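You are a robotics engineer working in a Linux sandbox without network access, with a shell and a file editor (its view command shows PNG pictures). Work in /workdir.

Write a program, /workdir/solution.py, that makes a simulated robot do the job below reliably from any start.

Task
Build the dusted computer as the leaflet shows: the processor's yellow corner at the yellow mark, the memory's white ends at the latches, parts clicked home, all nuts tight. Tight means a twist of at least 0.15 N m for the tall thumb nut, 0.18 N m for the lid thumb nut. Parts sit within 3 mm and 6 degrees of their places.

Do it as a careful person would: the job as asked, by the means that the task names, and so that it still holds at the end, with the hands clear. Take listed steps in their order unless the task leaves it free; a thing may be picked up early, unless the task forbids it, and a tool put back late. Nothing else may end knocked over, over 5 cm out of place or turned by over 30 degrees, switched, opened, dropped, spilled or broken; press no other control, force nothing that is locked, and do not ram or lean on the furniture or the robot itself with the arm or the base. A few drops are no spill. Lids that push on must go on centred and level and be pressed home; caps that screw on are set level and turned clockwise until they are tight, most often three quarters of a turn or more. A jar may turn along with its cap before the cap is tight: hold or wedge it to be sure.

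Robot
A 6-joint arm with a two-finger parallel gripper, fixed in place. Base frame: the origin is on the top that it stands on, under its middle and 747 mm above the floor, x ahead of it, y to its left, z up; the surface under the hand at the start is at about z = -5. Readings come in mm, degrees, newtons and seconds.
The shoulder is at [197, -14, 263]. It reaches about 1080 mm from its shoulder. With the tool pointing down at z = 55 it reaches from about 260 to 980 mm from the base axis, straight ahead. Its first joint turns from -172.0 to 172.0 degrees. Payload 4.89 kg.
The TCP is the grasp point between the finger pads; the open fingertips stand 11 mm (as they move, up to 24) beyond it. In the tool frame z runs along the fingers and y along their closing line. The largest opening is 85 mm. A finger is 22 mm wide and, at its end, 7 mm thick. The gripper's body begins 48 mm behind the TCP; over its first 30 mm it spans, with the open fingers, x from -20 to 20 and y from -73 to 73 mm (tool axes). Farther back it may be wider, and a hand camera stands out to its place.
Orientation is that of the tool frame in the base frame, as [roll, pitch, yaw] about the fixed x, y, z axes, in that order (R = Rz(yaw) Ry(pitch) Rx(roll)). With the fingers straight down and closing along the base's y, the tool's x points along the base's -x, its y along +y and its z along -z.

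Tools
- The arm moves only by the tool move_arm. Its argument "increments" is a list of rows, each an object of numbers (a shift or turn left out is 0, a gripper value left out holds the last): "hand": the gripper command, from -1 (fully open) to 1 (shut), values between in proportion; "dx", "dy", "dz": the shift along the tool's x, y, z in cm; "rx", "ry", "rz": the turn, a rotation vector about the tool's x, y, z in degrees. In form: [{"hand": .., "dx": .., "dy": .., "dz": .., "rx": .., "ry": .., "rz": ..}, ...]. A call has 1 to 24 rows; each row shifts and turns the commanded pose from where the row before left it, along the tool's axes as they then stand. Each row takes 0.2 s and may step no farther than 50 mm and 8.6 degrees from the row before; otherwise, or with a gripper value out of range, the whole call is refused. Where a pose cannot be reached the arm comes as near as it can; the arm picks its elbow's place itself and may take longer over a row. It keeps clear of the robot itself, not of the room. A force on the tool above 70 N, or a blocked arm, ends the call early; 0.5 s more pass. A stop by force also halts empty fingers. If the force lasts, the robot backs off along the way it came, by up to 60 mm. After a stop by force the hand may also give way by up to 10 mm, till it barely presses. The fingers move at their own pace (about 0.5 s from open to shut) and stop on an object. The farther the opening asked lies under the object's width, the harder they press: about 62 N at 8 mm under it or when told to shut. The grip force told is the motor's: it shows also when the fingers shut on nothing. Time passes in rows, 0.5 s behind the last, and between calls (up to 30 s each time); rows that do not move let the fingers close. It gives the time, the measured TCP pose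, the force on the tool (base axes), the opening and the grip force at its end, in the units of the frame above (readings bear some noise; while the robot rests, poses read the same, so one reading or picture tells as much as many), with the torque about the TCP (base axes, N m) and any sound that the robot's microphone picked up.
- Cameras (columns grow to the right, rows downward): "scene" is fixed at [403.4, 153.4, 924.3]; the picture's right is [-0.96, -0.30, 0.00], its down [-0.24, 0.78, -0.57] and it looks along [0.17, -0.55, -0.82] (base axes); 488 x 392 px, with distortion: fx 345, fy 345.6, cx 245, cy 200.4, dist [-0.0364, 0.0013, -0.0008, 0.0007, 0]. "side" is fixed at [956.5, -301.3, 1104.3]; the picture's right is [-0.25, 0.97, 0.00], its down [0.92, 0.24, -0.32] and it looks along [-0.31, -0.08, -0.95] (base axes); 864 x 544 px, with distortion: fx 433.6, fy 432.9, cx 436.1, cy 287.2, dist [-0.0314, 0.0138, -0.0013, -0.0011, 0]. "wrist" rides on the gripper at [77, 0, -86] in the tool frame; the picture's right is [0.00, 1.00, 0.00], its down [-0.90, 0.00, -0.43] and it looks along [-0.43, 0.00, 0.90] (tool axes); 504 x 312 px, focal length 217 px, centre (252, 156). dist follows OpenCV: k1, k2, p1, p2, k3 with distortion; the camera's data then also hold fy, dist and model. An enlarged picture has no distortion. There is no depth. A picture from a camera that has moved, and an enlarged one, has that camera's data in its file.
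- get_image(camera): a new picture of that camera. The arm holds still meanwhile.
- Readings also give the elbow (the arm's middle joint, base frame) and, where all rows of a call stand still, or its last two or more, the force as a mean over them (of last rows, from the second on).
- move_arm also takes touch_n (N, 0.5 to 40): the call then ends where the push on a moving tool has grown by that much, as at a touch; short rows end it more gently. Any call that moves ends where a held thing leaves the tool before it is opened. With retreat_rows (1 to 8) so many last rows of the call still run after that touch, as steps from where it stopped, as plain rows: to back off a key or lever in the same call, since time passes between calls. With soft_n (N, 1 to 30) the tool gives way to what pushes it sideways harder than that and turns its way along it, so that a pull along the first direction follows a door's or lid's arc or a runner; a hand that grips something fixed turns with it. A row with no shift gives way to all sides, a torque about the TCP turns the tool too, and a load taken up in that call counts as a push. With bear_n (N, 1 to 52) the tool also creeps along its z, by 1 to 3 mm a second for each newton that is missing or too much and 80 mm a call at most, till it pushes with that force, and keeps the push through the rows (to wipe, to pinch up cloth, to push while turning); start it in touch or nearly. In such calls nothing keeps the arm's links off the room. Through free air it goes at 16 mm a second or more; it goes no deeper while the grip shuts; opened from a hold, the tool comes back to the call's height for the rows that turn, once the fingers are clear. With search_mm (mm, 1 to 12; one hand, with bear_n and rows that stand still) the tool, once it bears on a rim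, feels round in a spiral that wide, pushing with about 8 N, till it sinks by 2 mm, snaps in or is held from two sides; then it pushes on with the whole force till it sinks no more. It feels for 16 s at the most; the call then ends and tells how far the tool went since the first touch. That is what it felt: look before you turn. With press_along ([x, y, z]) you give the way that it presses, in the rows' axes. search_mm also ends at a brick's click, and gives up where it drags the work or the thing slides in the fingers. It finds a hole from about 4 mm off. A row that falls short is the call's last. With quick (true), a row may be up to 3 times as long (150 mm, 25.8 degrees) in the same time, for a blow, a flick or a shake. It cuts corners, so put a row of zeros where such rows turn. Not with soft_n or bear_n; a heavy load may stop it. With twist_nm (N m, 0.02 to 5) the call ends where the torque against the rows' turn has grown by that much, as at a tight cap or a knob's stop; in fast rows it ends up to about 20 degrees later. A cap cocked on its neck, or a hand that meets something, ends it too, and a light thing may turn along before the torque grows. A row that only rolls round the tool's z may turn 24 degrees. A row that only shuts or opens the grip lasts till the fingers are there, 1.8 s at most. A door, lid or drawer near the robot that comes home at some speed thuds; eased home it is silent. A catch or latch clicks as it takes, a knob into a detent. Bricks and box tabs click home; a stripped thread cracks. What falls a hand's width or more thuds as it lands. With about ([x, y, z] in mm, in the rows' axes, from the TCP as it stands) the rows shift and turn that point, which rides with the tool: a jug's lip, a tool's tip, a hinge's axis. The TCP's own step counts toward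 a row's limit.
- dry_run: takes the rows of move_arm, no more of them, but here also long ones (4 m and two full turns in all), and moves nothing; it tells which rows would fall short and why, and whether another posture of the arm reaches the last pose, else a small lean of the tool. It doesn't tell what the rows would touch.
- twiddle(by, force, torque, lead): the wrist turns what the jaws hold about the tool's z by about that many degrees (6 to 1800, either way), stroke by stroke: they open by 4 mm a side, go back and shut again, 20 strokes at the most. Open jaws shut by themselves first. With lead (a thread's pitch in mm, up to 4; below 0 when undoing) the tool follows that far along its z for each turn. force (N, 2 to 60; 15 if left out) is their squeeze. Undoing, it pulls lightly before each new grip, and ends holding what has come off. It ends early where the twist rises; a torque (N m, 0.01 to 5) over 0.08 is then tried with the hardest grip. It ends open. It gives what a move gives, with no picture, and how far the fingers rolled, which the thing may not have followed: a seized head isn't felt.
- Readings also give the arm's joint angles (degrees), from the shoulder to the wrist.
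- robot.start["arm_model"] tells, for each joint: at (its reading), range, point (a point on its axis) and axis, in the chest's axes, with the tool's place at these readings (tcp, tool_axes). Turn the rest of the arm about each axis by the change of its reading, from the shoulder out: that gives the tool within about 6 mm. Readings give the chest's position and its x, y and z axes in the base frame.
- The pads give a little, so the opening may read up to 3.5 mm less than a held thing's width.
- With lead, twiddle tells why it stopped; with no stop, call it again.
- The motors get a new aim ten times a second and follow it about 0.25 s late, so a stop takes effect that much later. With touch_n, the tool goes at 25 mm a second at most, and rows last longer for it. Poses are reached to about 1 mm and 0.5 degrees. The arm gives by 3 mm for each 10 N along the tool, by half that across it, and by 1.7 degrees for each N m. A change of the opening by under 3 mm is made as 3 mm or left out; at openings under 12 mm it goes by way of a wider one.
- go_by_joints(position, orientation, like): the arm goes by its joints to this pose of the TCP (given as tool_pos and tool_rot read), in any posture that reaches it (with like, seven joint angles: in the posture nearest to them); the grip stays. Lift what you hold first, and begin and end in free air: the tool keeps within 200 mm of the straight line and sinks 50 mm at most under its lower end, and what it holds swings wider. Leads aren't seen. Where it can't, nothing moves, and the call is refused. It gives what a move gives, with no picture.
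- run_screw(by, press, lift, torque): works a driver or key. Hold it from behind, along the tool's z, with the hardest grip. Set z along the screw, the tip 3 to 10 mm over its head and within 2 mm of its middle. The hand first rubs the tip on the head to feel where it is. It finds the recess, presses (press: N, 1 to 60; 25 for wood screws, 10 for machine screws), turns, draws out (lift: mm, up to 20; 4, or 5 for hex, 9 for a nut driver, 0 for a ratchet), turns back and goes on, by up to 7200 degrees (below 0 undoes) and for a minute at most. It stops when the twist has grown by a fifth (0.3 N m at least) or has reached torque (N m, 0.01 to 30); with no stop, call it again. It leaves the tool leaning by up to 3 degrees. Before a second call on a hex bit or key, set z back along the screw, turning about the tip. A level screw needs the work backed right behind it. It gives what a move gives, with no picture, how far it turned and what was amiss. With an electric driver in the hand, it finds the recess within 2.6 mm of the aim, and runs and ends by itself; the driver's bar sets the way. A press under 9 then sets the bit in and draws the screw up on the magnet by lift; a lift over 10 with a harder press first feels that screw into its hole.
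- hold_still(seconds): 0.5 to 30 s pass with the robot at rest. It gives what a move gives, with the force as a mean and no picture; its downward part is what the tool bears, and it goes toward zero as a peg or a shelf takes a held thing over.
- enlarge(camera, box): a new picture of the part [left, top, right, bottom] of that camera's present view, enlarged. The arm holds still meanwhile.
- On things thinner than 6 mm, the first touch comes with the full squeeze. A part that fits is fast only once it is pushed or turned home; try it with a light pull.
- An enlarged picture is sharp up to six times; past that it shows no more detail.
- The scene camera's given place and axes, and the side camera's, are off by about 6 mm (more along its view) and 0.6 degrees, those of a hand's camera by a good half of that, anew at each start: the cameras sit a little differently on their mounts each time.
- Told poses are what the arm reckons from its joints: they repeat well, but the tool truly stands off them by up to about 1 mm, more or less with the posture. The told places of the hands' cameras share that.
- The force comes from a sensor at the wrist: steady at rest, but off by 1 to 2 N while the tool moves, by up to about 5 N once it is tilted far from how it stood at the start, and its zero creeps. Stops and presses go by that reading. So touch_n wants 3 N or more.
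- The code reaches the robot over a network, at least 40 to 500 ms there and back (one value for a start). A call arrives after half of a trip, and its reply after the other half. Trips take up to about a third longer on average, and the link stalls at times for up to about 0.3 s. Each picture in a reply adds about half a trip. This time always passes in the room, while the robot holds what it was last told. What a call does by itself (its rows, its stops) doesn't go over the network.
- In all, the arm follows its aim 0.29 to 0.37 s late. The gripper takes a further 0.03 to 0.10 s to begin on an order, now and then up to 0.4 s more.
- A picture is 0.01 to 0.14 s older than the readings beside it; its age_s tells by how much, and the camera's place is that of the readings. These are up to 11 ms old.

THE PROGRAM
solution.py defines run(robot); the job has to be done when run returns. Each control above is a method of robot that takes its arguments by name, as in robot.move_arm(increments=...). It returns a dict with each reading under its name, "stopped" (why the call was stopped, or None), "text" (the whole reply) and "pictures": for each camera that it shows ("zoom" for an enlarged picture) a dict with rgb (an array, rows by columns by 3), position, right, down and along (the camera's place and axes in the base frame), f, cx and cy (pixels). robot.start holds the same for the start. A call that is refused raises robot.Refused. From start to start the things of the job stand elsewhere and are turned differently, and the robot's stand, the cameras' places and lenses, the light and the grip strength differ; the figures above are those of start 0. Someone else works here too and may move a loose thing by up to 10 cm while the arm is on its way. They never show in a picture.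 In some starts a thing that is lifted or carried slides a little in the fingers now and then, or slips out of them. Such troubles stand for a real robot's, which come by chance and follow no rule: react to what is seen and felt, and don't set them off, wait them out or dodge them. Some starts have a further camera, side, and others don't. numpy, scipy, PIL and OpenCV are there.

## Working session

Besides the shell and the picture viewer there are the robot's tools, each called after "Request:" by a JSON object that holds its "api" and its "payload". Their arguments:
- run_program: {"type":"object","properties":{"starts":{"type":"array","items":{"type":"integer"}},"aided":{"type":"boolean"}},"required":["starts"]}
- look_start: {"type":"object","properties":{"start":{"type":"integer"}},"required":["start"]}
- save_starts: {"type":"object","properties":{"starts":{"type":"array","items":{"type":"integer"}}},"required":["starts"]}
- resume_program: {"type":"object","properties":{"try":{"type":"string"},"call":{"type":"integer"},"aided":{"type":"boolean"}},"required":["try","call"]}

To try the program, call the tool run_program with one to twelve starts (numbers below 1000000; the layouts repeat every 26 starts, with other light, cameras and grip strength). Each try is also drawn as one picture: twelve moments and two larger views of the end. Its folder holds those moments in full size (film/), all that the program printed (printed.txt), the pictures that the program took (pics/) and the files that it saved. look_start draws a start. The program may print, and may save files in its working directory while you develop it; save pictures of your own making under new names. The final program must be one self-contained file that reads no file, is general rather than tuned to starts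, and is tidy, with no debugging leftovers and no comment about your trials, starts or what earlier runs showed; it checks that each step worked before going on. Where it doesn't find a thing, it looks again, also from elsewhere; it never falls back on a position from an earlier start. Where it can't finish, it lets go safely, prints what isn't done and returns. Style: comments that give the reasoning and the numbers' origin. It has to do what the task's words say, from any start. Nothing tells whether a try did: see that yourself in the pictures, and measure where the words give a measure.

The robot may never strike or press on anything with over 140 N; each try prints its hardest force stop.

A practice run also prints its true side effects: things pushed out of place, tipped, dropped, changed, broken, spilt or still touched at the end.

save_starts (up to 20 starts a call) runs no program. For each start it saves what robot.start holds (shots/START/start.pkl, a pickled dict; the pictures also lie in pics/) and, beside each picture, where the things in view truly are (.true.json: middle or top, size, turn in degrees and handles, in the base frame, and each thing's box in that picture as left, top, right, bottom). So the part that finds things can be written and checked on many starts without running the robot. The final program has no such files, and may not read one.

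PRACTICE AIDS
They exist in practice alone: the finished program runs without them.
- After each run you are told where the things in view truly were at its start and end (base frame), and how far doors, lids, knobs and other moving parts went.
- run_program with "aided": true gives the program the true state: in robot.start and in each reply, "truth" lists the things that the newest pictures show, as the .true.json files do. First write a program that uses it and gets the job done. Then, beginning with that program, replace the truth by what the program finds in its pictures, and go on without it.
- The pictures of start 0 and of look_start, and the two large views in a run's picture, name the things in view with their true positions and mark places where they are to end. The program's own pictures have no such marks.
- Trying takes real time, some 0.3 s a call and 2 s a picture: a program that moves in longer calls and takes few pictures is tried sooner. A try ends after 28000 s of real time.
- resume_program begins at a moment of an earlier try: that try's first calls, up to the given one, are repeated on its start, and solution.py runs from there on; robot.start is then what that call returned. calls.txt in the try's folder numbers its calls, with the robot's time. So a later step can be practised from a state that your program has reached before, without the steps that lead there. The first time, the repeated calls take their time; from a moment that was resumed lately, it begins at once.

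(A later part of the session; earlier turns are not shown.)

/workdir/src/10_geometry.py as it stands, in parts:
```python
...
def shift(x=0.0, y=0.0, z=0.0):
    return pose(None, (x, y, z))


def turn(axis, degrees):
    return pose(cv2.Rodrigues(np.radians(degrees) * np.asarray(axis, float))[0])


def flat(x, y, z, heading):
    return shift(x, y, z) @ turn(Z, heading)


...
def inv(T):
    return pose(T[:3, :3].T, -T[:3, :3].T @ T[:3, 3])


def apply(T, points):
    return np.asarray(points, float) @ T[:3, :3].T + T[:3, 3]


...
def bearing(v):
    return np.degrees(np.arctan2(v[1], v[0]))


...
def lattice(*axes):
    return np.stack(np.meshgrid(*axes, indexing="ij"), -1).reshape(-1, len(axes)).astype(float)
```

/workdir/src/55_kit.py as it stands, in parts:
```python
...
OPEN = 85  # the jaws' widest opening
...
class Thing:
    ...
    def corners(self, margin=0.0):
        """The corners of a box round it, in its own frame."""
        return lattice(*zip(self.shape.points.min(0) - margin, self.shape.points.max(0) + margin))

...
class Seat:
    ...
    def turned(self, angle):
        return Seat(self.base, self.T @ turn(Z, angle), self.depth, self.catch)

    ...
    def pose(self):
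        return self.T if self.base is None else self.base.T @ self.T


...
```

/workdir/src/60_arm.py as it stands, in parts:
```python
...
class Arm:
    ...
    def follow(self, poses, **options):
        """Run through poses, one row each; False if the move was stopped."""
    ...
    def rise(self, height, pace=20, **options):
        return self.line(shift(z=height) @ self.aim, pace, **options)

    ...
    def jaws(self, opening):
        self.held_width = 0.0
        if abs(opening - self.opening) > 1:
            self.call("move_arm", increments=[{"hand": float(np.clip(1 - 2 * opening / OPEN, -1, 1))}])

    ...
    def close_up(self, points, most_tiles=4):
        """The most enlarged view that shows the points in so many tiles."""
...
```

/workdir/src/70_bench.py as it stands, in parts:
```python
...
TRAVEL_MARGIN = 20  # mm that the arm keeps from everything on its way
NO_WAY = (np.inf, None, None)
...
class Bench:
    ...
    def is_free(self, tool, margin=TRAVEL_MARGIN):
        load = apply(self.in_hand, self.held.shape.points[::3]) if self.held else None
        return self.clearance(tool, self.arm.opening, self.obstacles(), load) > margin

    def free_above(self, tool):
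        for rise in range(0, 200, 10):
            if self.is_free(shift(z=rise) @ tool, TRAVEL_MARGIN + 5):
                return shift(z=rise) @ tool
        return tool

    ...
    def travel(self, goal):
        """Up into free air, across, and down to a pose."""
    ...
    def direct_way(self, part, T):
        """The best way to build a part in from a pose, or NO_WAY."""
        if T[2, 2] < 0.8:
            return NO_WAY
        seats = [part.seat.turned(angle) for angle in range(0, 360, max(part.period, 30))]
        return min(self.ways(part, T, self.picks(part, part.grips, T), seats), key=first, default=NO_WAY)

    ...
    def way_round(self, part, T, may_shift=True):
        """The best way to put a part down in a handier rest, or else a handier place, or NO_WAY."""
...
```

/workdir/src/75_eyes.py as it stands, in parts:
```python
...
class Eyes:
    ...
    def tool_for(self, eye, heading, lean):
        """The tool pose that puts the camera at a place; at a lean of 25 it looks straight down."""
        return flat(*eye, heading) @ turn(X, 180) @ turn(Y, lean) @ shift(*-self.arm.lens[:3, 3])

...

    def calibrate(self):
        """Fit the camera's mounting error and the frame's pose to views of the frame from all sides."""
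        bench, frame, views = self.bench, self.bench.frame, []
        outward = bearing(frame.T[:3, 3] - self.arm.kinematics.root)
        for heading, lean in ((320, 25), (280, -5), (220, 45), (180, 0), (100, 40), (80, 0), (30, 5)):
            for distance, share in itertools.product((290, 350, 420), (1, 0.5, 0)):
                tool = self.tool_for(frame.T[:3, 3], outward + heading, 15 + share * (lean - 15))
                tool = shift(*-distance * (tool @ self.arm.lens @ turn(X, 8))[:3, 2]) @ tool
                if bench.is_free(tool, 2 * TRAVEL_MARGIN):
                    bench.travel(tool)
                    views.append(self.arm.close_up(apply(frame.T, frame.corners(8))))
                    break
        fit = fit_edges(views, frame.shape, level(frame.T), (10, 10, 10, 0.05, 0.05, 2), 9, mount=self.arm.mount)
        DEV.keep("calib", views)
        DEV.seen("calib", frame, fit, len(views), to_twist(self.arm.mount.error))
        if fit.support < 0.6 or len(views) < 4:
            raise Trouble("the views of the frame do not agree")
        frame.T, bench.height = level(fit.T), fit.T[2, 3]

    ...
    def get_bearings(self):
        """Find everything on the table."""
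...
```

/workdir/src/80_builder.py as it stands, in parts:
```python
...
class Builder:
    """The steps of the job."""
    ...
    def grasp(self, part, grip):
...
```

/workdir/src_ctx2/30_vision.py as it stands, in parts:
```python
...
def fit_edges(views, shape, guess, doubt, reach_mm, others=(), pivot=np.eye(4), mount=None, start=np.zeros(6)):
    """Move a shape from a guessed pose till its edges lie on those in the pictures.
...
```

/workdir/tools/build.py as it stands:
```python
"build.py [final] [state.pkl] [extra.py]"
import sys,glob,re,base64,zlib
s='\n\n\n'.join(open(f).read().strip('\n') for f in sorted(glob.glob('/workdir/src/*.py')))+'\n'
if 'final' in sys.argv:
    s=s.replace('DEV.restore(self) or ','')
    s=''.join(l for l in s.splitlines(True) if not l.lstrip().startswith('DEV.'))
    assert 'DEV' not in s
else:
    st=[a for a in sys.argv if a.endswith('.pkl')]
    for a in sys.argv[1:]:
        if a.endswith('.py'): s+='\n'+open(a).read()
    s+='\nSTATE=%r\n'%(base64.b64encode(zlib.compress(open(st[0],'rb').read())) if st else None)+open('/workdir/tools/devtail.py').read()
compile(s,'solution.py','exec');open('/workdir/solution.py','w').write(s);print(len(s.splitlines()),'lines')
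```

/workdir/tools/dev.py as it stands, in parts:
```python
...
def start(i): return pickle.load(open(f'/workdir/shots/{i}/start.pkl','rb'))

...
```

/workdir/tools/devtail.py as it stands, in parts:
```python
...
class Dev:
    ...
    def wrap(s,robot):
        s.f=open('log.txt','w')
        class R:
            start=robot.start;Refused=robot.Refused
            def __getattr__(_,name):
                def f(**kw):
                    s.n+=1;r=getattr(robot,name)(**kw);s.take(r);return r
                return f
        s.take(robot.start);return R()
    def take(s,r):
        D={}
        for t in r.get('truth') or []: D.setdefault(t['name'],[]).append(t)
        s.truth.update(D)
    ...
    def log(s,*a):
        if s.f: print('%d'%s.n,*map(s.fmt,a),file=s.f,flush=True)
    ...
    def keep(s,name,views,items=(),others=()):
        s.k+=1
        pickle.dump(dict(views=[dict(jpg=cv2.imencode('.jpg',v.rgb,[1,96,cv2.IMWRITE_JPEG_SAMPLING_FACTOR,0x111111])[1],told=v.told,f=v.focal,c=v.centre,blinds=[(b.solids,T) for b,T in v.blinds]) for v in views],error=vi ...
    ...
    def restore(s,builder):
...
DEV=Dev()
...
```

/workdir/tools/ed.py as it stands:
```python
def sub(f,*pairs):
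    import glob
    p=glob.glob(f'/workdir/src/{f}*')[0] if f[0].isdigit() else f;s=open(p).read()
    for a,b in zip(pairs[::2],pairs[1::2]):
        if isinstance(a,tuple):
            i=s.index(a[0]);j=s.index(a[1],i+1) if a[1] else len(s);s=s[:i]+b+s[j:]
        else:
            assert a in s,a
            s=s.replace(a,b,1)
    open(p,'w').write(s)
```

```bash
cd /workdir; grep -n "=====" runs/024_start1/log.txt; W=220 bash tools/lg "hints" 45 runs/024_start1 | grep -v "\. move"; tail -60 runs/024_start1/log.txt | grep -v "^  " | cut -c1-250
```

```text
31:104 ===== processor real 72
63:149 ===== heat sink real 113
91:189 ===== tall nut real 153
117:220 ===== tall nut real 180
191:299 ===== tall nut real 274
211:324 ===== tall nut real 298
6 hints [[0.56 [757.25 -177.66]] [0.42 [763.92 -184.58]] [0.81 [758.36 -189.31]]]
17 find frame <761.5 -180.9 -4.9|0 0 176.9> sup 0.87 1775 merit 0.7 err [1.44 4.1 5.08]
61 find holder <482.1 -259.1 -3.7|0 0 -174.7> sup 0.71 790 merit 0.7 err [5.08 -2.12 5.84]
61 find leaflet <767.6 -516.4 -3.7|0 0 177.6> sup 0.91 129 merit 0.88 
104 calib frame <759.8 -185.0 -9.2|0 0 176.7> sup 0.89 12615 merit 0 err [-0.18 -0.08 0.77] 7 [1.84 -1.86 4.84 0.26 -0.07 0.22]
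104 find holder <477.1 -257.0 -9.2|0 0 -174.9> sup 0.67 790 merit 0.67 err [0.14 0.05 0.31]
104 find leaflet <765.3 -521.5 -9.2|0 0 177.4> sup 1.0 129 merit 0.97 err [-0.7 0.51 0.28]
104 find heat sink <1056.6 7.4 -9.2|0 0 89.0> sup 0.67 497 merit 0.67 err [0.6 -0.59 -0.23]
104 find tall nut <552.1 -23.3 -2.4|0 -78.0 131.6> sup 0.89 219 merit 0.89 err [0.15 0.18 0.46]
104 find tall nut <554.4 -119.0 -2.4|0 -78.0 150.7> sup 0.86 220 merit 0.86 err [0.18 0.18 0.46]
104 find fan <876.1 -11.1 -9.2|0 0 9.6> sup 0.96 342 merit 0.78 err [-0.87 -0.05 0.77]
104 find power module <444.1 -66.9 -4.2|90.0 0 -100.3> sup 0.98 388 merit 0.98 err [-0.61 0.31 -0.23]
104 find lid <1082.5 -193.5 -9.2|0 0 110.5> sup 0.97 1005 merit 0.91 err [-0.49 0.47 0.78]
104 find lid nut <432.5 -140.2 -9.2|0 0 0.1> sup 0.99 173 merit 0.99 err [-0.51 0.76 0.27]
104 find lid nut <507.7 -14.0 -9.2|0 0 0> sup 0.92 172 merit 0.92 err [-0.35 0 0.27]
104 ===== processor real 72
104 way put_in 16.47 <0 -0.1 24.1|180.0 -13.0 -90.0> <-40.0 18.0 21.0|0 0 0>
106 refit holder <477.0 -257.3 -9.2|0 0 -174.9> sup 0.98 354 merit 0.98 err [0.02 -0.28 0.35] by [0.15 0.32 0.04 0 0.01 -0.02]
109 refit processor <391.0 -305.2 15.6|0 0 -174.9> sup 0.85 364 merit 0.82 err [0.03 -0.16 0.12] by [-0.12 0.1 -0.24 -0.01 0 0.04]
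114 refit processor <391.1 -305.2 15.3|0 0 -174.9> sup 0.88 734 merit 0.78 err [0.08 -0.23 -0.17] by [-0.05 0.07 -0.29 -0.01 0 -0.01]
130 refit processor <798.3 -203.7 43.7|0.1 -0.1 177.1> sup 0.86 329 merit 0.63 err [-0.65 0.27 0.23] by [-0.22 -0.09 -0.03 0 -0.02 -0.18]
300   . move_ 20 t386 <169.8 -34.5 118.4|-179.9 -43.3 -25.9> F [0.60 -2.50 0.30] w 85.20 0.10
303 refit tall nut <554.3 -119.1 -1.9|-0.0 -78.0 150.8> sup 0.98 222 merit 0.96 err [0.12 0.10 0.97] by [0.01 0.10 0.50 0.00 -0.00 0.13]
304   . move_ 1 t389 <169.7 -34.6 118.4|-179.9 -43.1 -25.9> F [0.70 -2.60 0.60] w 35.60 0.00
305   . move_ 7 touch_n=6 t392 <169.4 -34.6 52.4|179.5 -43.0 -25.5> F [0.40 -1.90 1.30] w 35.60 0.00
308 refit tall nut <554.3 -119.1 -2.8|-0.0 -78.0 150.9> sup 0.97 441 merit 0.95 err [0.12 0.09 0.09] by [0.00 0.01 -0.87 -0.00 0.00 0.12]
309   . move_ 3 t396 <169.5 -34.8 51.4|179.9 -43.1 -25.8> F [0.70 -2.10 0.50] w 35.60 0.10
310   . move_ 6 touch_n=5 t398 <169.7 -35.2 28.2|179.9 -43.1 -25.8> F [0.80 -2.60 0.80] w 35.60 0.10
312   . move_ 1 t399 <169.6 -35.2 28.5|179.9 -43.1 -25.8> F [1.20 -2.10 1.00] w 24.80 50.60
313   . move_ 5 touch_n=8 t401 <209.2 -54.3 31.4|-0.3 -77.9 -25.6> F [0.90 -1.90 -0.50] w 24.80 51.50
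314   . move_ 20 t406 <204.9 -88.4 29.9|-0.0 0.0 -86.7> F [2.50 -0.60 -1.00] w 24.80 50.70
319 refit tall nut <560.4 -85.5 20.4|0.2 -0.0 90.1> sup 0.96 180 merit 0.78 err [-0.49 -0.46 -0.06] by [-0.34 0.03 -0.00 0.00 0.01 -0.13]
319 refit tall nut <560.5 -85.1 20.5|0.2 -0.2 90.1> sup 0.94 180 merit 0.77 err [-0.47 -0.19 0.01] by [-0.20 0.05 -0.19 0.00 0.23 -0.12]
320   . move_ 6 touch_n=4 t410 <204.9 -87.7 4.6|0.1 0.0 -86.7> F [3.30 -0.80 -2.10] w 24.80 50.70
321   . move_ 9 touch_n=3.50 t413 <204.9 -87.9 -0.1|0.1 0.0 -86.7> F [3.30 -1.00 0.10] w 24.80 51.10 stopped in row 8: the force on the tool changed by as much as was asked; the commanded pose now lies on the row's line, as far along as the tool got
321 height 0 -0.22
322   . move_ 1 t414 <205.7 -100.5 47.1|-179.9 34.9 -86.7> F [3.30 -0.80 -0.50] w 36.00 0.10
323   . move_ 7 touch_n=5 t417 <206.3 -100.5 97.9|180.0 34.9 -86.7> F [3.60 -0.60 -1.80] w 36.00 0.10
324   . move_ 1 t418 <206.5 -100.5 97.7|179.8 35.2 -86.8> F [3.40 -1.10 -2.00] w 85.20 0.10
324 ===== tall nut real 298
324 way put_in 2.63 <-0.0 0.0 51.7|180.0 0.0 20.0> <-40.0 62.0 28.5|0.0 0.0 -120.0>
325   . move_ 6 t421 <205.4 -88.9 121.8|179.6 0.1 -66.6> F [1.30 -1.30 -1.40] w 85.20 0.00
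328 refit tall nut <560.2 -84.6 -9.0|0.0 0.0 90.0> sup 0.97 168 merit 0.81 err [0.20 0.36 0.48] by [0.97 0.31 0.43 0.00 0.00 -0.00]
329   . move_ 1 t424 <205.1 -88.7 122.3|179.6 0.1 -66.6> F [1.50 -0.90 -0.50] w 36.80 0.10
330   . move_ 5 touch_n=6 t426 <205.4 -88.5 74.0|179.6 0.1 -66.6> F [1.20 -0.10 -0.40] w 36.80 0.00
333 refit tall nut <560.2 -84.7 -9.3|0.0 0.0 90.0> sup 0.94 352 merit 0.79 err [0.22 0.26 0.23] by [-0.10 -0.02 -0.25 0.00 0.00 -0.03]
334   . move_ 3 t430 <205.4 -88.5 74.1|180.0 0.3 -66.8> F [0.90 -0.60 -0.20] w 36.80 0.00
335   . move_ 3 t431 <205.3 -88.5 73.9|-179.8 -0.2 -66.7> F [1.40 0.10 -0.40] w 36.80 0.10
336   . move_ 6 touch_n=5 t433 <205.2 -88.5 51.6|-179.9 0.2 -66.8> F [0.70 -1.30 -0.40] w 36.80 0.10
338   . move_ 1 t435 <205.2 -88.6 51.7|-179.9 0.2 -66.8> F [1.70 -0.20 0.10] w 23.10 50.50
339   . move_ 5 touch_n=8 t437 <205.4 -88.8 24.9|-0.0 0.0 -86.7> F [0.70 -0.50 -1.20] w 0.00 40.50 stopped in row 5: the held thing left the tool; the commanded pose is now the measured one
339 Traceback (most recent call last):
<run_path>.Slip: it slipped out of the fingers

339 end real 309.66
```

View /workdir/runs/024_start1/film.png

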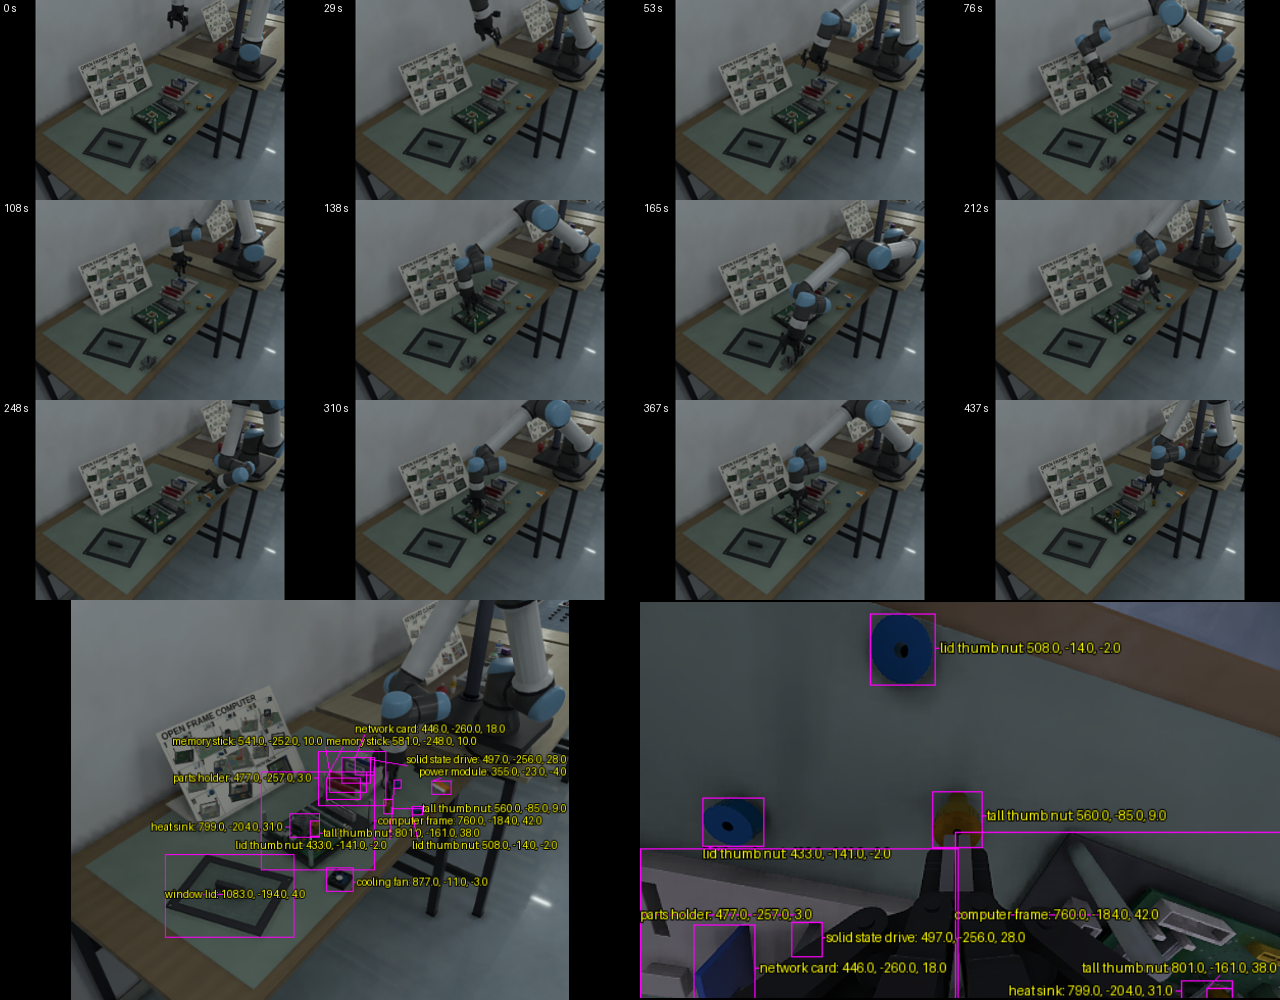

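```bash
cd /workdir && W=200 bash tools/lg "^220 =====" 75 runs/024_start1 | tail -62
```

```text
242 refit frame <759.8 -185.0 -9.5|0 0 176.7> sup 0.93 943 merit 0.88 err [-0.22 0 0.53] by [0.09 0.17 -0.06 0 -0.01 0]
243   . move_ 5 touch_n=4 t279 <-40.1 -25.1 47.3|0 -0.2 -120.2> F [1.2 -0.4 -0.2] w 24.8 50.9
250 refit tall nut <801.3 -162.1 37.7|0.2 -0.2 56.6> sup 0.99 156 merit 0.62 err [0.29 -0.14 0.23] by [0.02 0.02 -0.01 0 0.01 0]
250 refit frame <760.1 -185.1 -9.4|0 0 176.7> sup 0.95 283 merit 0.95 err [0.08 -0.14 0.61] by [-0.31 0.13 0.08 0 0 0]
251   . move_ 3 t284 <-39.5 -25.1 45.8|0.2 0.3 -120.1> F [1.5 -0.9 -1.0] w 24.8 50.4
252   . move_ 3 t285 <-40.1 -25.4 45.7|0.2 0.3 -120.2> F [0.7 0.2 -1.2] w 24.8 50.3
253   . move_ 3 t287 <-40.3 -25.8 45.2|0.1 -0.2 -120.1> F [0.8 -0.9 0] w 24.8 51.3
254   . move_ 3 t288 <-39.7 -26.5 45.3|0.1 -0.2 -120.1> F [1.6 -0.5 -1.0] w 24.8 50.8
255   . move_ 3 t290 <-39.6 -26.5 45.6|0.1 -0.2 -120.1> F [1.7 0.1 -1.3] w 24.8 50.8
256   . move_ 3 t291 <-40.3 -25.3 44.9|-0.3 0 -119.6> F [1.3 -0.3 -0.8] w 24.8 50.4
257   . move_ 3 t293 <-39.8 -26.3 45.8|0.1 -0.2 -119.9> F [1.0 -0.1 -0.9] w 24.8 51.0
258   . move_ 22 touch_n=3.5 t296 <-39.4 -26.9 33.1|0.3 -0.2 -119.9> F [1.1 -2.2 -0.8] w 24.8 50.9 stopped in row 14: TOUCH
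258 height 0 4.64
259   . move_ 1 t297 <-40.3 -26.1 86.0|179.8 0.4 -79.9> F [1.6 -0.5 -1.5] w 36.8 0
260   . move_ 10 twist_nm=0.3 t300 <-40.3 -25.9 85.5|179.6 -0.3 140.1> F [0.8 0 -0.7] w 36.8 0
261   . move_ 1 t301 <-39.4 -26.7 80.7|-179.8 0.1 140.0> F [0 -0.8 -0.1] w 36.8 0
262   . move_ 3 t303 <-39.6 -26.5 79.6|-179.8 0.1 140.0> F [1.0 -0.5 -0.5] w 36.8 0
263   . move_ 3 t304 <-40.1 -25.9 80.5|-179.8 0.1 140.0> F [0.5 -0.5 -0.6] w 36.8 0.1
264   . move_ 1 t306 <-40.1 -25.9 80.6|-179.8 0.1 140.0> F [0.2 -0.8 -0.1] w 24.4 50.8
265   . move_ 16 bear_n=3 twist_nm=0.3 t310 <-40.4 -26.5 80.2|-179.8 -0.1 179.8> F [-1.6 -2.0 1.5] w 24.4 51.1
265 twist -0.02 320.3
266   . move_ 1 t311 <-39.7 -25.9 78.8|-179.8 -0.1 179.8> F [1.1 0.1 0] w 37.6 0
267   . move_ 14 twist_nm=0.3 t315 <-40.2 -26.3 78.4|180.0 0 140.1> F [0.6 0 0.3] w 37.6 0
268   . move_ 1 t316 <-40.1 -26.2 80.6|180.0 0 140.2> F [1.8 0.2 0] w 37.6 0
269   . move_ 1 t317 <-40.1 -26.1 80.6|180.0 0 140.2> F [1.7 0.4 0.2] w 24.8 50.8
270   . move_ 16 bear_n=3 twist_nm=0.3 t321 <-40.2 -26.7 80.1|-179.9 -0.2 179.9> F [-0.7 -3.3 1.1] w 24.8 51.2
270 twist 0.03 320.2
271   . move_ 1 t323 <-39.5 -25.9 78.8|-179.9 -0.2 179.8> F [1.2 -0.2 -1.1] w 36.8 0
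272   . move_ 14 twist_nm=0.3 t326 <-39.9 -26.3 78.4|180.0 0.1 140.5> F [0.8 -0.6 -0.3] w 36.8 0.1
273   . move_ 1 t328 <-40.5 -25.5 80.3|180.0 0.1 139.9> F [0.9 -0.4 -0.3] w 36.8 0
274   . move_ 3 t329 <-39.9 -26.6 80.4|180.0 0.1 139.9> F [1.2 0.2 -0.4] w 36.8 0
275   . move_ 1 t330 <-39.8 -26.5 80.5|180.0 0.1 139.9> F [1.3 0.4 0.6] w 24.8 51.1
276   . move_ 16 bear_n=3 twist_nm=0.3 t334 <-39.8 -26.8 79.9|180.0 0 179.5> F [2.1 -4.2 1.9] w 24.8 51.3
276 twist 0.02 320.3
277   . move_ 1 t336 <-40.0 -26.6 79.9|180.0 0 179.2> F [1.0 -0.2 -0.3] w 36.8 0.1
278   . move_ 14 twist_nm=0.3 t340 <-40.1 -25.2 78.8|180.0 0.1 140.6> F [1.6 0.7 -0.7] w 36.8 0.1
279   . move_ 1 t341 <-40.1 -26.7 79.8|180.0 0.1 140.0> F [1.1 -0.2 -0.6] w 36.8 0
280   . move_ 3 t342 <-39.6 -26.2 80.8|180.0 0.1 140.0> F [1.5 0.5 -0.2] w 36.8 0.1
281   . move_ 1 t343 <-39.7 -26.4 81.0|-179.9 0.1 140.0> F [0.9 -0.6 0.3] w 24.8 51.3
282   . move_ 16 bear_n=3 twist_nm=0.3 t348 <-39.7 -26.7 80.4|-179.9 -0.1 179.8> F [1.7 -0.9 1.6] w 24.8 50.7
282 twist 0.02 320.2
283   . move_ 1 t349 <-39.9 -26.6 79.2|-179.9 -0.1 -179.8> F [1.1 -0.5 -0.1] w 36.8 0.1
284   . move_ 14 twist_nm=0.3 t353 <-39.7 -26.7 78.8|-179.8 -0.1 140.2> F [1.5 -0.5 -0.9] w 36.8 0.1
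285   . move_ 1 t354 <-39.5 -25.3 81.0|179.7 -0.1 140.0> F [1.3 -0.7 0] w 36.8 0.1
286   . move_ 3 t355 <-40.2 -25.7 80.4|179.7 -0.1 140.0> F [0.7 -0.9 -0.6] w 36.8 0
287   . move_ 1 t356 <-40.3 -26.0 80.7|179.8 -0.1 140.0> F [0 -2.0 -0.3] w 24.4 50.7
288   . move_ 16 bear_n=3 twist_nm=0.3 t360 <-40.4 -26.7 80.0|-179.9 -0.1 179.8> F [2.6 -4.7 4.2] w 24.4 50.6
288 twist 0.03 320.2
289   . move_ 1 t362 <-40.4 -26.7 79.9|180.0 -0.1 179.8> F [1.1 -0.8 -0.4] w 37.6 0
290   . move_ 14 twist_nm=0.3 t366 <-39.9 -26.0 78.2|179.7 0.1 140.2> F [1.0 -0.7 0] w 37.6 0
291   . move_ 1 t367 <-39.9 -26.1 80.3|-179.7 0 140.1> F [0.7 -1.0 -0.2] w 37.6 0.1
292   . move_ 1 t368 <-40.0 -26.3 80.3|-179.7 0.1 140.2> F [0.1 -2.1 -0.2] w 24.1 50.6
293   . move_ 15 bear_n=3 twist_nm=0.3 t372 <-39.7 -27.2 79.7|180.0 -0.1 -160.3> F [3.3 -3.5 2.5] w 23.1 50.5
293 twist 0 300.6
294   . move_ 1 t374 <-39.6 -27.3 79.6|180.0 -0.2 -160.6> F [0.4 -0.4 -0.2] w 37.2 0.2
295   . move_ 7 touch_n=5 t376 <-40.1 -25.9 128.6|179.9 -0.2 -160.1> F [1.4 -0.9 -0.6] w 37.2 0
296   . move_ 1 t378 <-40.1 -25.9 128.4|180.0 -0.2 -160.1> F [1.0 -1.0 -0.7] w 85.2 0.1
299 refit tall nut <800.9 -160.5 19.6|0 -0.1 56.7> sup 0.95 153 merit 0.63 err [-0.12 0.49 0.1] by [0.48 1.03 0.49 -0.06 -0.07 0]
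299 ===== tall nut real 274
299 way set_down 60.01 <12.2 0 47.7|180.0 35.0 0> <560.1 -85.1 -9.2|0 0 90.0>
300   . move_ 20 t386 <169.8 -34.5 118.4|-179.9 -43.3 -25.9> F [0.6 -2.5 0.3] w 85.2 0.1
303 refit tall nut <554.3 -119.1 -1.9|0 -78.0 150.8> sup 0.98 222 merit 0.96 err [0.12 0.1 0.97] by [0.01 0.1 0.5 0 0 0.13]
```

```bash
cd /workdir && grep "=====\|height\|snap" runs/024_start6/log.txt | cut -c1-200; grep -B22 Traceback runs/024_start6/log.txt | cut -c1-250; grep twist runs/024_start6/log.txt | grep -v move_ | cut -d' ' -f1,3- | tr '\n' ';'
```

```text
103 ===== processor real 72
136 height 0 1.25
144 ===== heat sink real 107
176 height 0 -0.40
182 ===== tall nut real 143
208 height 0 0.23
211 ===== tall nut real 168
248 height 0 3.92
291 ===== tall nut real 254
320 height 0 0.49
323 ===== tall nut real 278
363 height 0 4.99
473 ===== fan real 493
505 height 0 0.77
507   . move_ 5 bear_n=25 t630 <-39.4 18.4 49.5|0.2 -0.1 179.3> F [5.10 -2.80 23.50] w 50.00 70.20 heard: snap
514 ===== memory stick real 537
555 height 0 6.83
557   . move_ 5 bear_n=25 t689 <17.7 11.8 17.6|0.2 -0.2 0.1> F [6.00 -3.50 23.60] w 6.90 69.00 heard: snap
565 ===== memory stick real 592
599 height 0 7.94
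601   . move_ 5 bear_n=25 t741 <44.3 11.9 17.8|0.2 0.1 -0.3> F [3.80 -1.50 17.80] w 6.90 69.40 heard: snap
608 ===== network card real 639
639 height 0 8.26
643   . move_ 5 bear_n=45 t793 <-59.7 -70.0 17.6|-0.1 0.2 0.2> F [6.40 -2.60 40.20] w 4.80 66.80 heard: snap
651 ===== power module real 692
639 height 0 8.26
640   . move_ 5 bear_n=15 t787 <-59.5 -70.0 24.2|0.1 -0.1 0.2> F [5.40 -2.20 14.90] w 4.80 66.30
641   . move_ 5 bear_n=25 t789 <-59.5 -69.9 23.6|0.1 -0.1 0.2> F [8.50 -3.60 24.30] w 4.80 66.30
642   . move_ 5 bear_n=35 t791 <-59.6 -70.2 22.1|-0.1 0.1 0.2> F [7.30 -2.00 35.10] w 4.80 66.80
643   . move_ 5 bear_n=45 t793 <-59.7 -70.0 17.6|-0.1 0.2 0.2> F [6.40 -2.60 40.20] w 4.80 66.80 heard: snap
644   . move_ 5 bear_n=45 t794 <-59.9 -70.0 17.4|-0.0 0.5 0.2> F [4.40 -3.00 45.10] w 4.80 67.00
645   . move_ 5 t796 <-59.9 -70.0 17.4|0.3 0.6 0.2> F [-5.80 0.20 20.40] w 4.80 66.20
646   . move_ 2 t797 <-60.0 -70.3 17.5|0.3 0.6 0.2> F [-5.40 1.90 8.80] w 4.80 66.80
647   . move_ 1 t798 <-59.9 -70.3 17.5|0.2 0.5 0.2> F [-5.10 1.10 5.10] w 4.80 67.40
648   . move_ 1 t799 <-59.9 -70.4 17.5|0.2 0.5 0.2> F [-2.10 2.30 2.90] w 4.80 66.70
649   . move_ 1 t801 <-60.5 -70.3 74.7|-179.7 0.3 0.3> F [0.50 -0.50 0.60] w 16.80 0.10
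650   . move_ 7 touch_n=5 t804 <-59.1 -71.1 122.1|179.9 0.0 0.3> F [-0.00 -0.20 0.00] w 16.80 0.00
651   . move_ 1 t805 <-59.3 -71.1 122.9|179.9 0.0 0.3> F [0.00 -0.70 -0.20] w 85.30 0.20
651 ===== power module real 692
651 way set_down 26.26 <0.0 18.8 22.1|0.0 -85.0 90.0> <497.8 -404.8 4.7|90.0 0.0 -150.0>
652   . move_ 13 t809 <311.0 98.9 95.9|-179.7 -5.1 -69.3> F [0.40 -0.20 0.40] w 85.30 0.00
654 refit power module <481.7 -342.5 3.8|90.0 0.0 -153.1> sup 0.94 282 merit 0.79 err [0.53 -1.41 -1.17] by [-0.19 -0.17 -0.86 -0.00 0.00 -0.20]
655   . move_ 1 t812 <311.0 98.8 96.2|-179.7 -5.0 -69.3> F [-0.10 0.10 0.40] w 59.20 0.00
656   . move_ 6 touch_n=6 t815 <310.1 99.4 46.0|179.8 -5.2 -69.8> F [-0.20 -0.10 0.60] w 59.20 0.10
659 refit power module <481.7 -342.4 4.0|90.0 0.0 -153.1> sup 0.92 553 merit 0.74 err [0.50 -1.40 -1.00] by [0.03 -0.02 0.17 -0.02 0.00 0.02]
660   . move_ 3 t818 <310.1 99.4 45.8|179.9 -5.2 -69.7> F [-0.20 0.10 0.30] w 59.20 0.00
661   . move_ 6 touch_n=5 t820 <309.9 99.4 34.2|179.7 -5.3 -69.7> F [-0.30 0.00 1.50] w 59.20 0.20 stopped in row 5: the force on the tool changed by as much as was asked; the commanded pose now lies on the row's line, as far along as the tool got
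661 Traceback (most recent call last):
255 0.01 300.40;260 0.03 299.90;267 0.03 300.10;273 0.04 300.30;280 0.01 300.20;285 0.03 100.30;368 0.00 320.00;373 0.06 320.30;378 0.02 320.50;384 0.04 320.40;389 0.01 319.90;394 0.03 320.40;400 0.03 320.40;405 -0.35 168.40;406 0.20;407 0.24;408 0.26;409 0.37;410 0.44;411 0.46;426 -0.19 22.90;427 0.15;428 0.18;429 0.17;430 0.16;431 0.12;432 0.20;433 0.24;434 0.18;435 0.19;436 0.19;437 0.24;438 0.01;439 0.12;440 0.24;441 0.29;442 0.20;443 0.23;444 0.24;445 0.31;446 0.29;447 0.34;448 0.29;449 0.21;450 0.34;451 0.38;452 0.37;453 0.34;458 -0.35 25.00;459 0.43;460 0.52;469 0.06 0.70;470 0.63;
```

View /workdir/runs/024_start6/film.png

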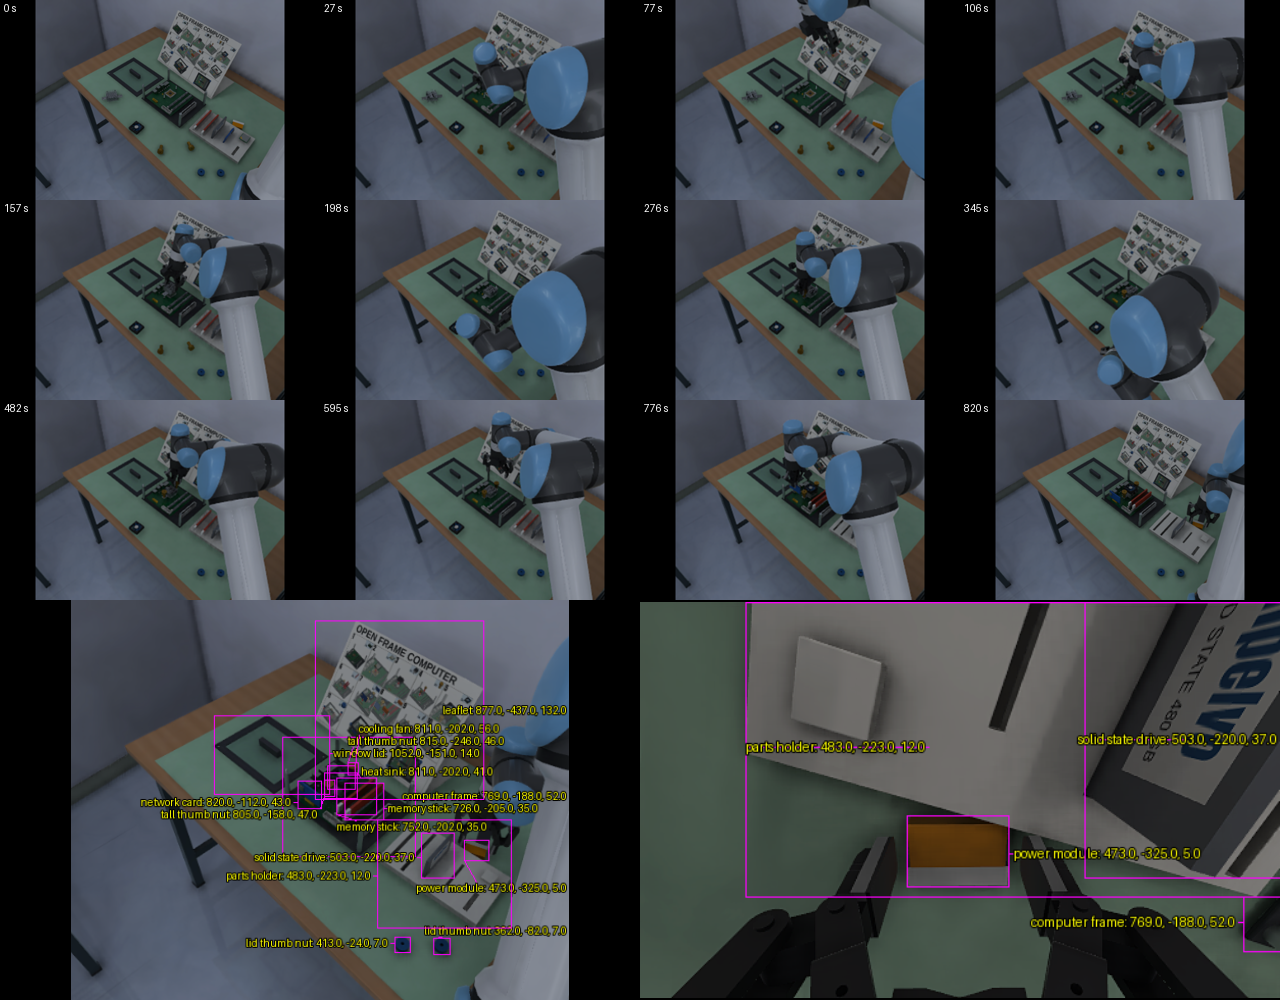

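```bash
cd /workdir
cat > /tmp/e.py <<'EOF'
exec(open('/workdir/tools/ed.py').read())
sub('75',('    def calibrate(self):','        fit = fit_edges(views, frame.shape, level'),'''    def circle(self, points):
        """Views of some points from all sides, or as nearly so as the arm gets."""
        bench, middle, views = self.bench, points.mean(0), []
        outward = bearing(middle - self.arm.kinematics.root)
        for heading, lean in ((320, 25), (280, -5), (220, 45), (180, 0), (100, 40), (80, 0), (30, 5)):
            for tip, distance, share in itertools.product((0, -15, 15, -30, -45), (270, 330, 400), (1, 0.5, 0)):
                tool = self.tool_for((0, 0, 0), heading, 15 + share * (lean - 15))
                tool = flat(*middle, outward) @ turn(Y, tip) @ tool
                tool = shift(*-distance * (tool @ self.arm.lens @ turn(X, 8))[:3, 2]) @ tool
                if bench.is_free(tool, 2 * TRAVEL_MARGIN):
                    bench.travel(tool)
                    views.append(self.arm.close_up(points))
                    break
        return views

    def calibrate(self):
        """Fit the camera's mounting error and the frame's pose to views of the frame from all sides."""
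        bench, frame = self.bench, self.bench.frame
        views = self.circle(apply(frame.T, frame.corners(8) * (1, 1, 0.5)))
''')
sub('tools/devtail.py','''                    s.n+=1;r=getattr(robot,name)(**kw);s.take(r);return r''','''                    s.n+=1;drop=name=='move_arm' and s.sabotage(kw)
                    r=getattr(robot,name)(**kw)
                    if drop: s.log('DROP',r['text'].split('\\n')[-1][:40]);s.n+=1;r=robot.move_arm(increments=[{'hand':1}])
                    s.take(r);return r''',
'''    def take(s,r):''','''    drops={};fuse=None;holding=None;span=(3,32)
    def sabotage(s,kw):
        b=s.bench;held=b and b.held
        if held is not s.holding:
            s.holding=held;s.fuse=None
            if held and s.drops.get(held.name,0)>s.rng.random(): s.fuse=int(s.rng.integers(*s.span));s.drops[held.name]-=1
        rows=kw['increments']
        if s.fuse is None or 'bear_n' in kw or 'hand' in rows[0]: return False
        if s.fuse>=len(rows): s.fuse-=len(rows);return False
        rows[s.fuse]['hand']=max(-1,1-2*(b.arm.opening+14)/85);kw['increments']=rows[:s.fuse+3];s.fuse=None
        return True
    def take(s,r):''',
"s.f=open('log.txt','w')","s.f=open('log.txt','w');s.rng=np.random.default_rng(int(abs(robot.start['tool_pos'][0])*1000+time.time()))")
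EOF
python3 /tmp/e.py
cat > exp/dropdata.py <<'EOF'
def work(self):
    DEV.restore(self) or self.eyes.get_bearings()
    b,a=self.bench,self.arm
    order=[0,1,4,2,3,8,11,12,5,7,9,6,10]
    for k in order:
        part=b.parts[k]
        try:
            way=b.direct_way(part,part.lie)
            cost,grip,seat=b.way_round(part,part.lie) if way is NO_WAY else way
            if grip is None: continue
            DEV.drops={part.name:1};DEV.span=(5,24)
            self.grasp(part,grip)
            tools=[shift(z=part.seat.depth+30)@part.seat.turned(t).pose@inv(b.in_hand) for t in range(0,360,30)]
            tools=[b.free_above(t) for t in ([shift(z=part.seat.depth+30)@seat.pose@inv(b.in_hand)] if way is not NO_WAY else tools)]
            b.travel(min([t for t in tools if b.is_free(t)],key=b.effort))
            a.follow([a.aim]*24)
        except Slip:
            T=a.tool@b.in_hand;b.held=None;part.T=T;m=part.middle;part.T=None;part.on=None
            try:
                a.rise(50);a.jaws(OPEN)
                V=self.eyes.circle(lattice((-110,110),(-110,110),(0,30))+(*m[:2],b.height))
                DEV.keep('drop',V)
                pickle.dump(dict(k=k,slip=T,height=b.height,mat=b.mat,T=[t.T for t in (b.frame,b.holder,b.leaflet,*b.parts)],truth=dict(DEV.truth)),open('d%04d.pkl'%DEV.n,'wb'))
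            except Trouble as e: DEV.log('TROUBLE2',e)
        except (Trouble,ValueError) as e:
            DEV.log('TROUBLE',part.name,e);b.held=None;a.jaws(min(85,a.opening+10));a.rise(60)
Builder.work=work
EOF
python3 tools/build.py exp/dropdata.py
```

```text
1932 lines
```

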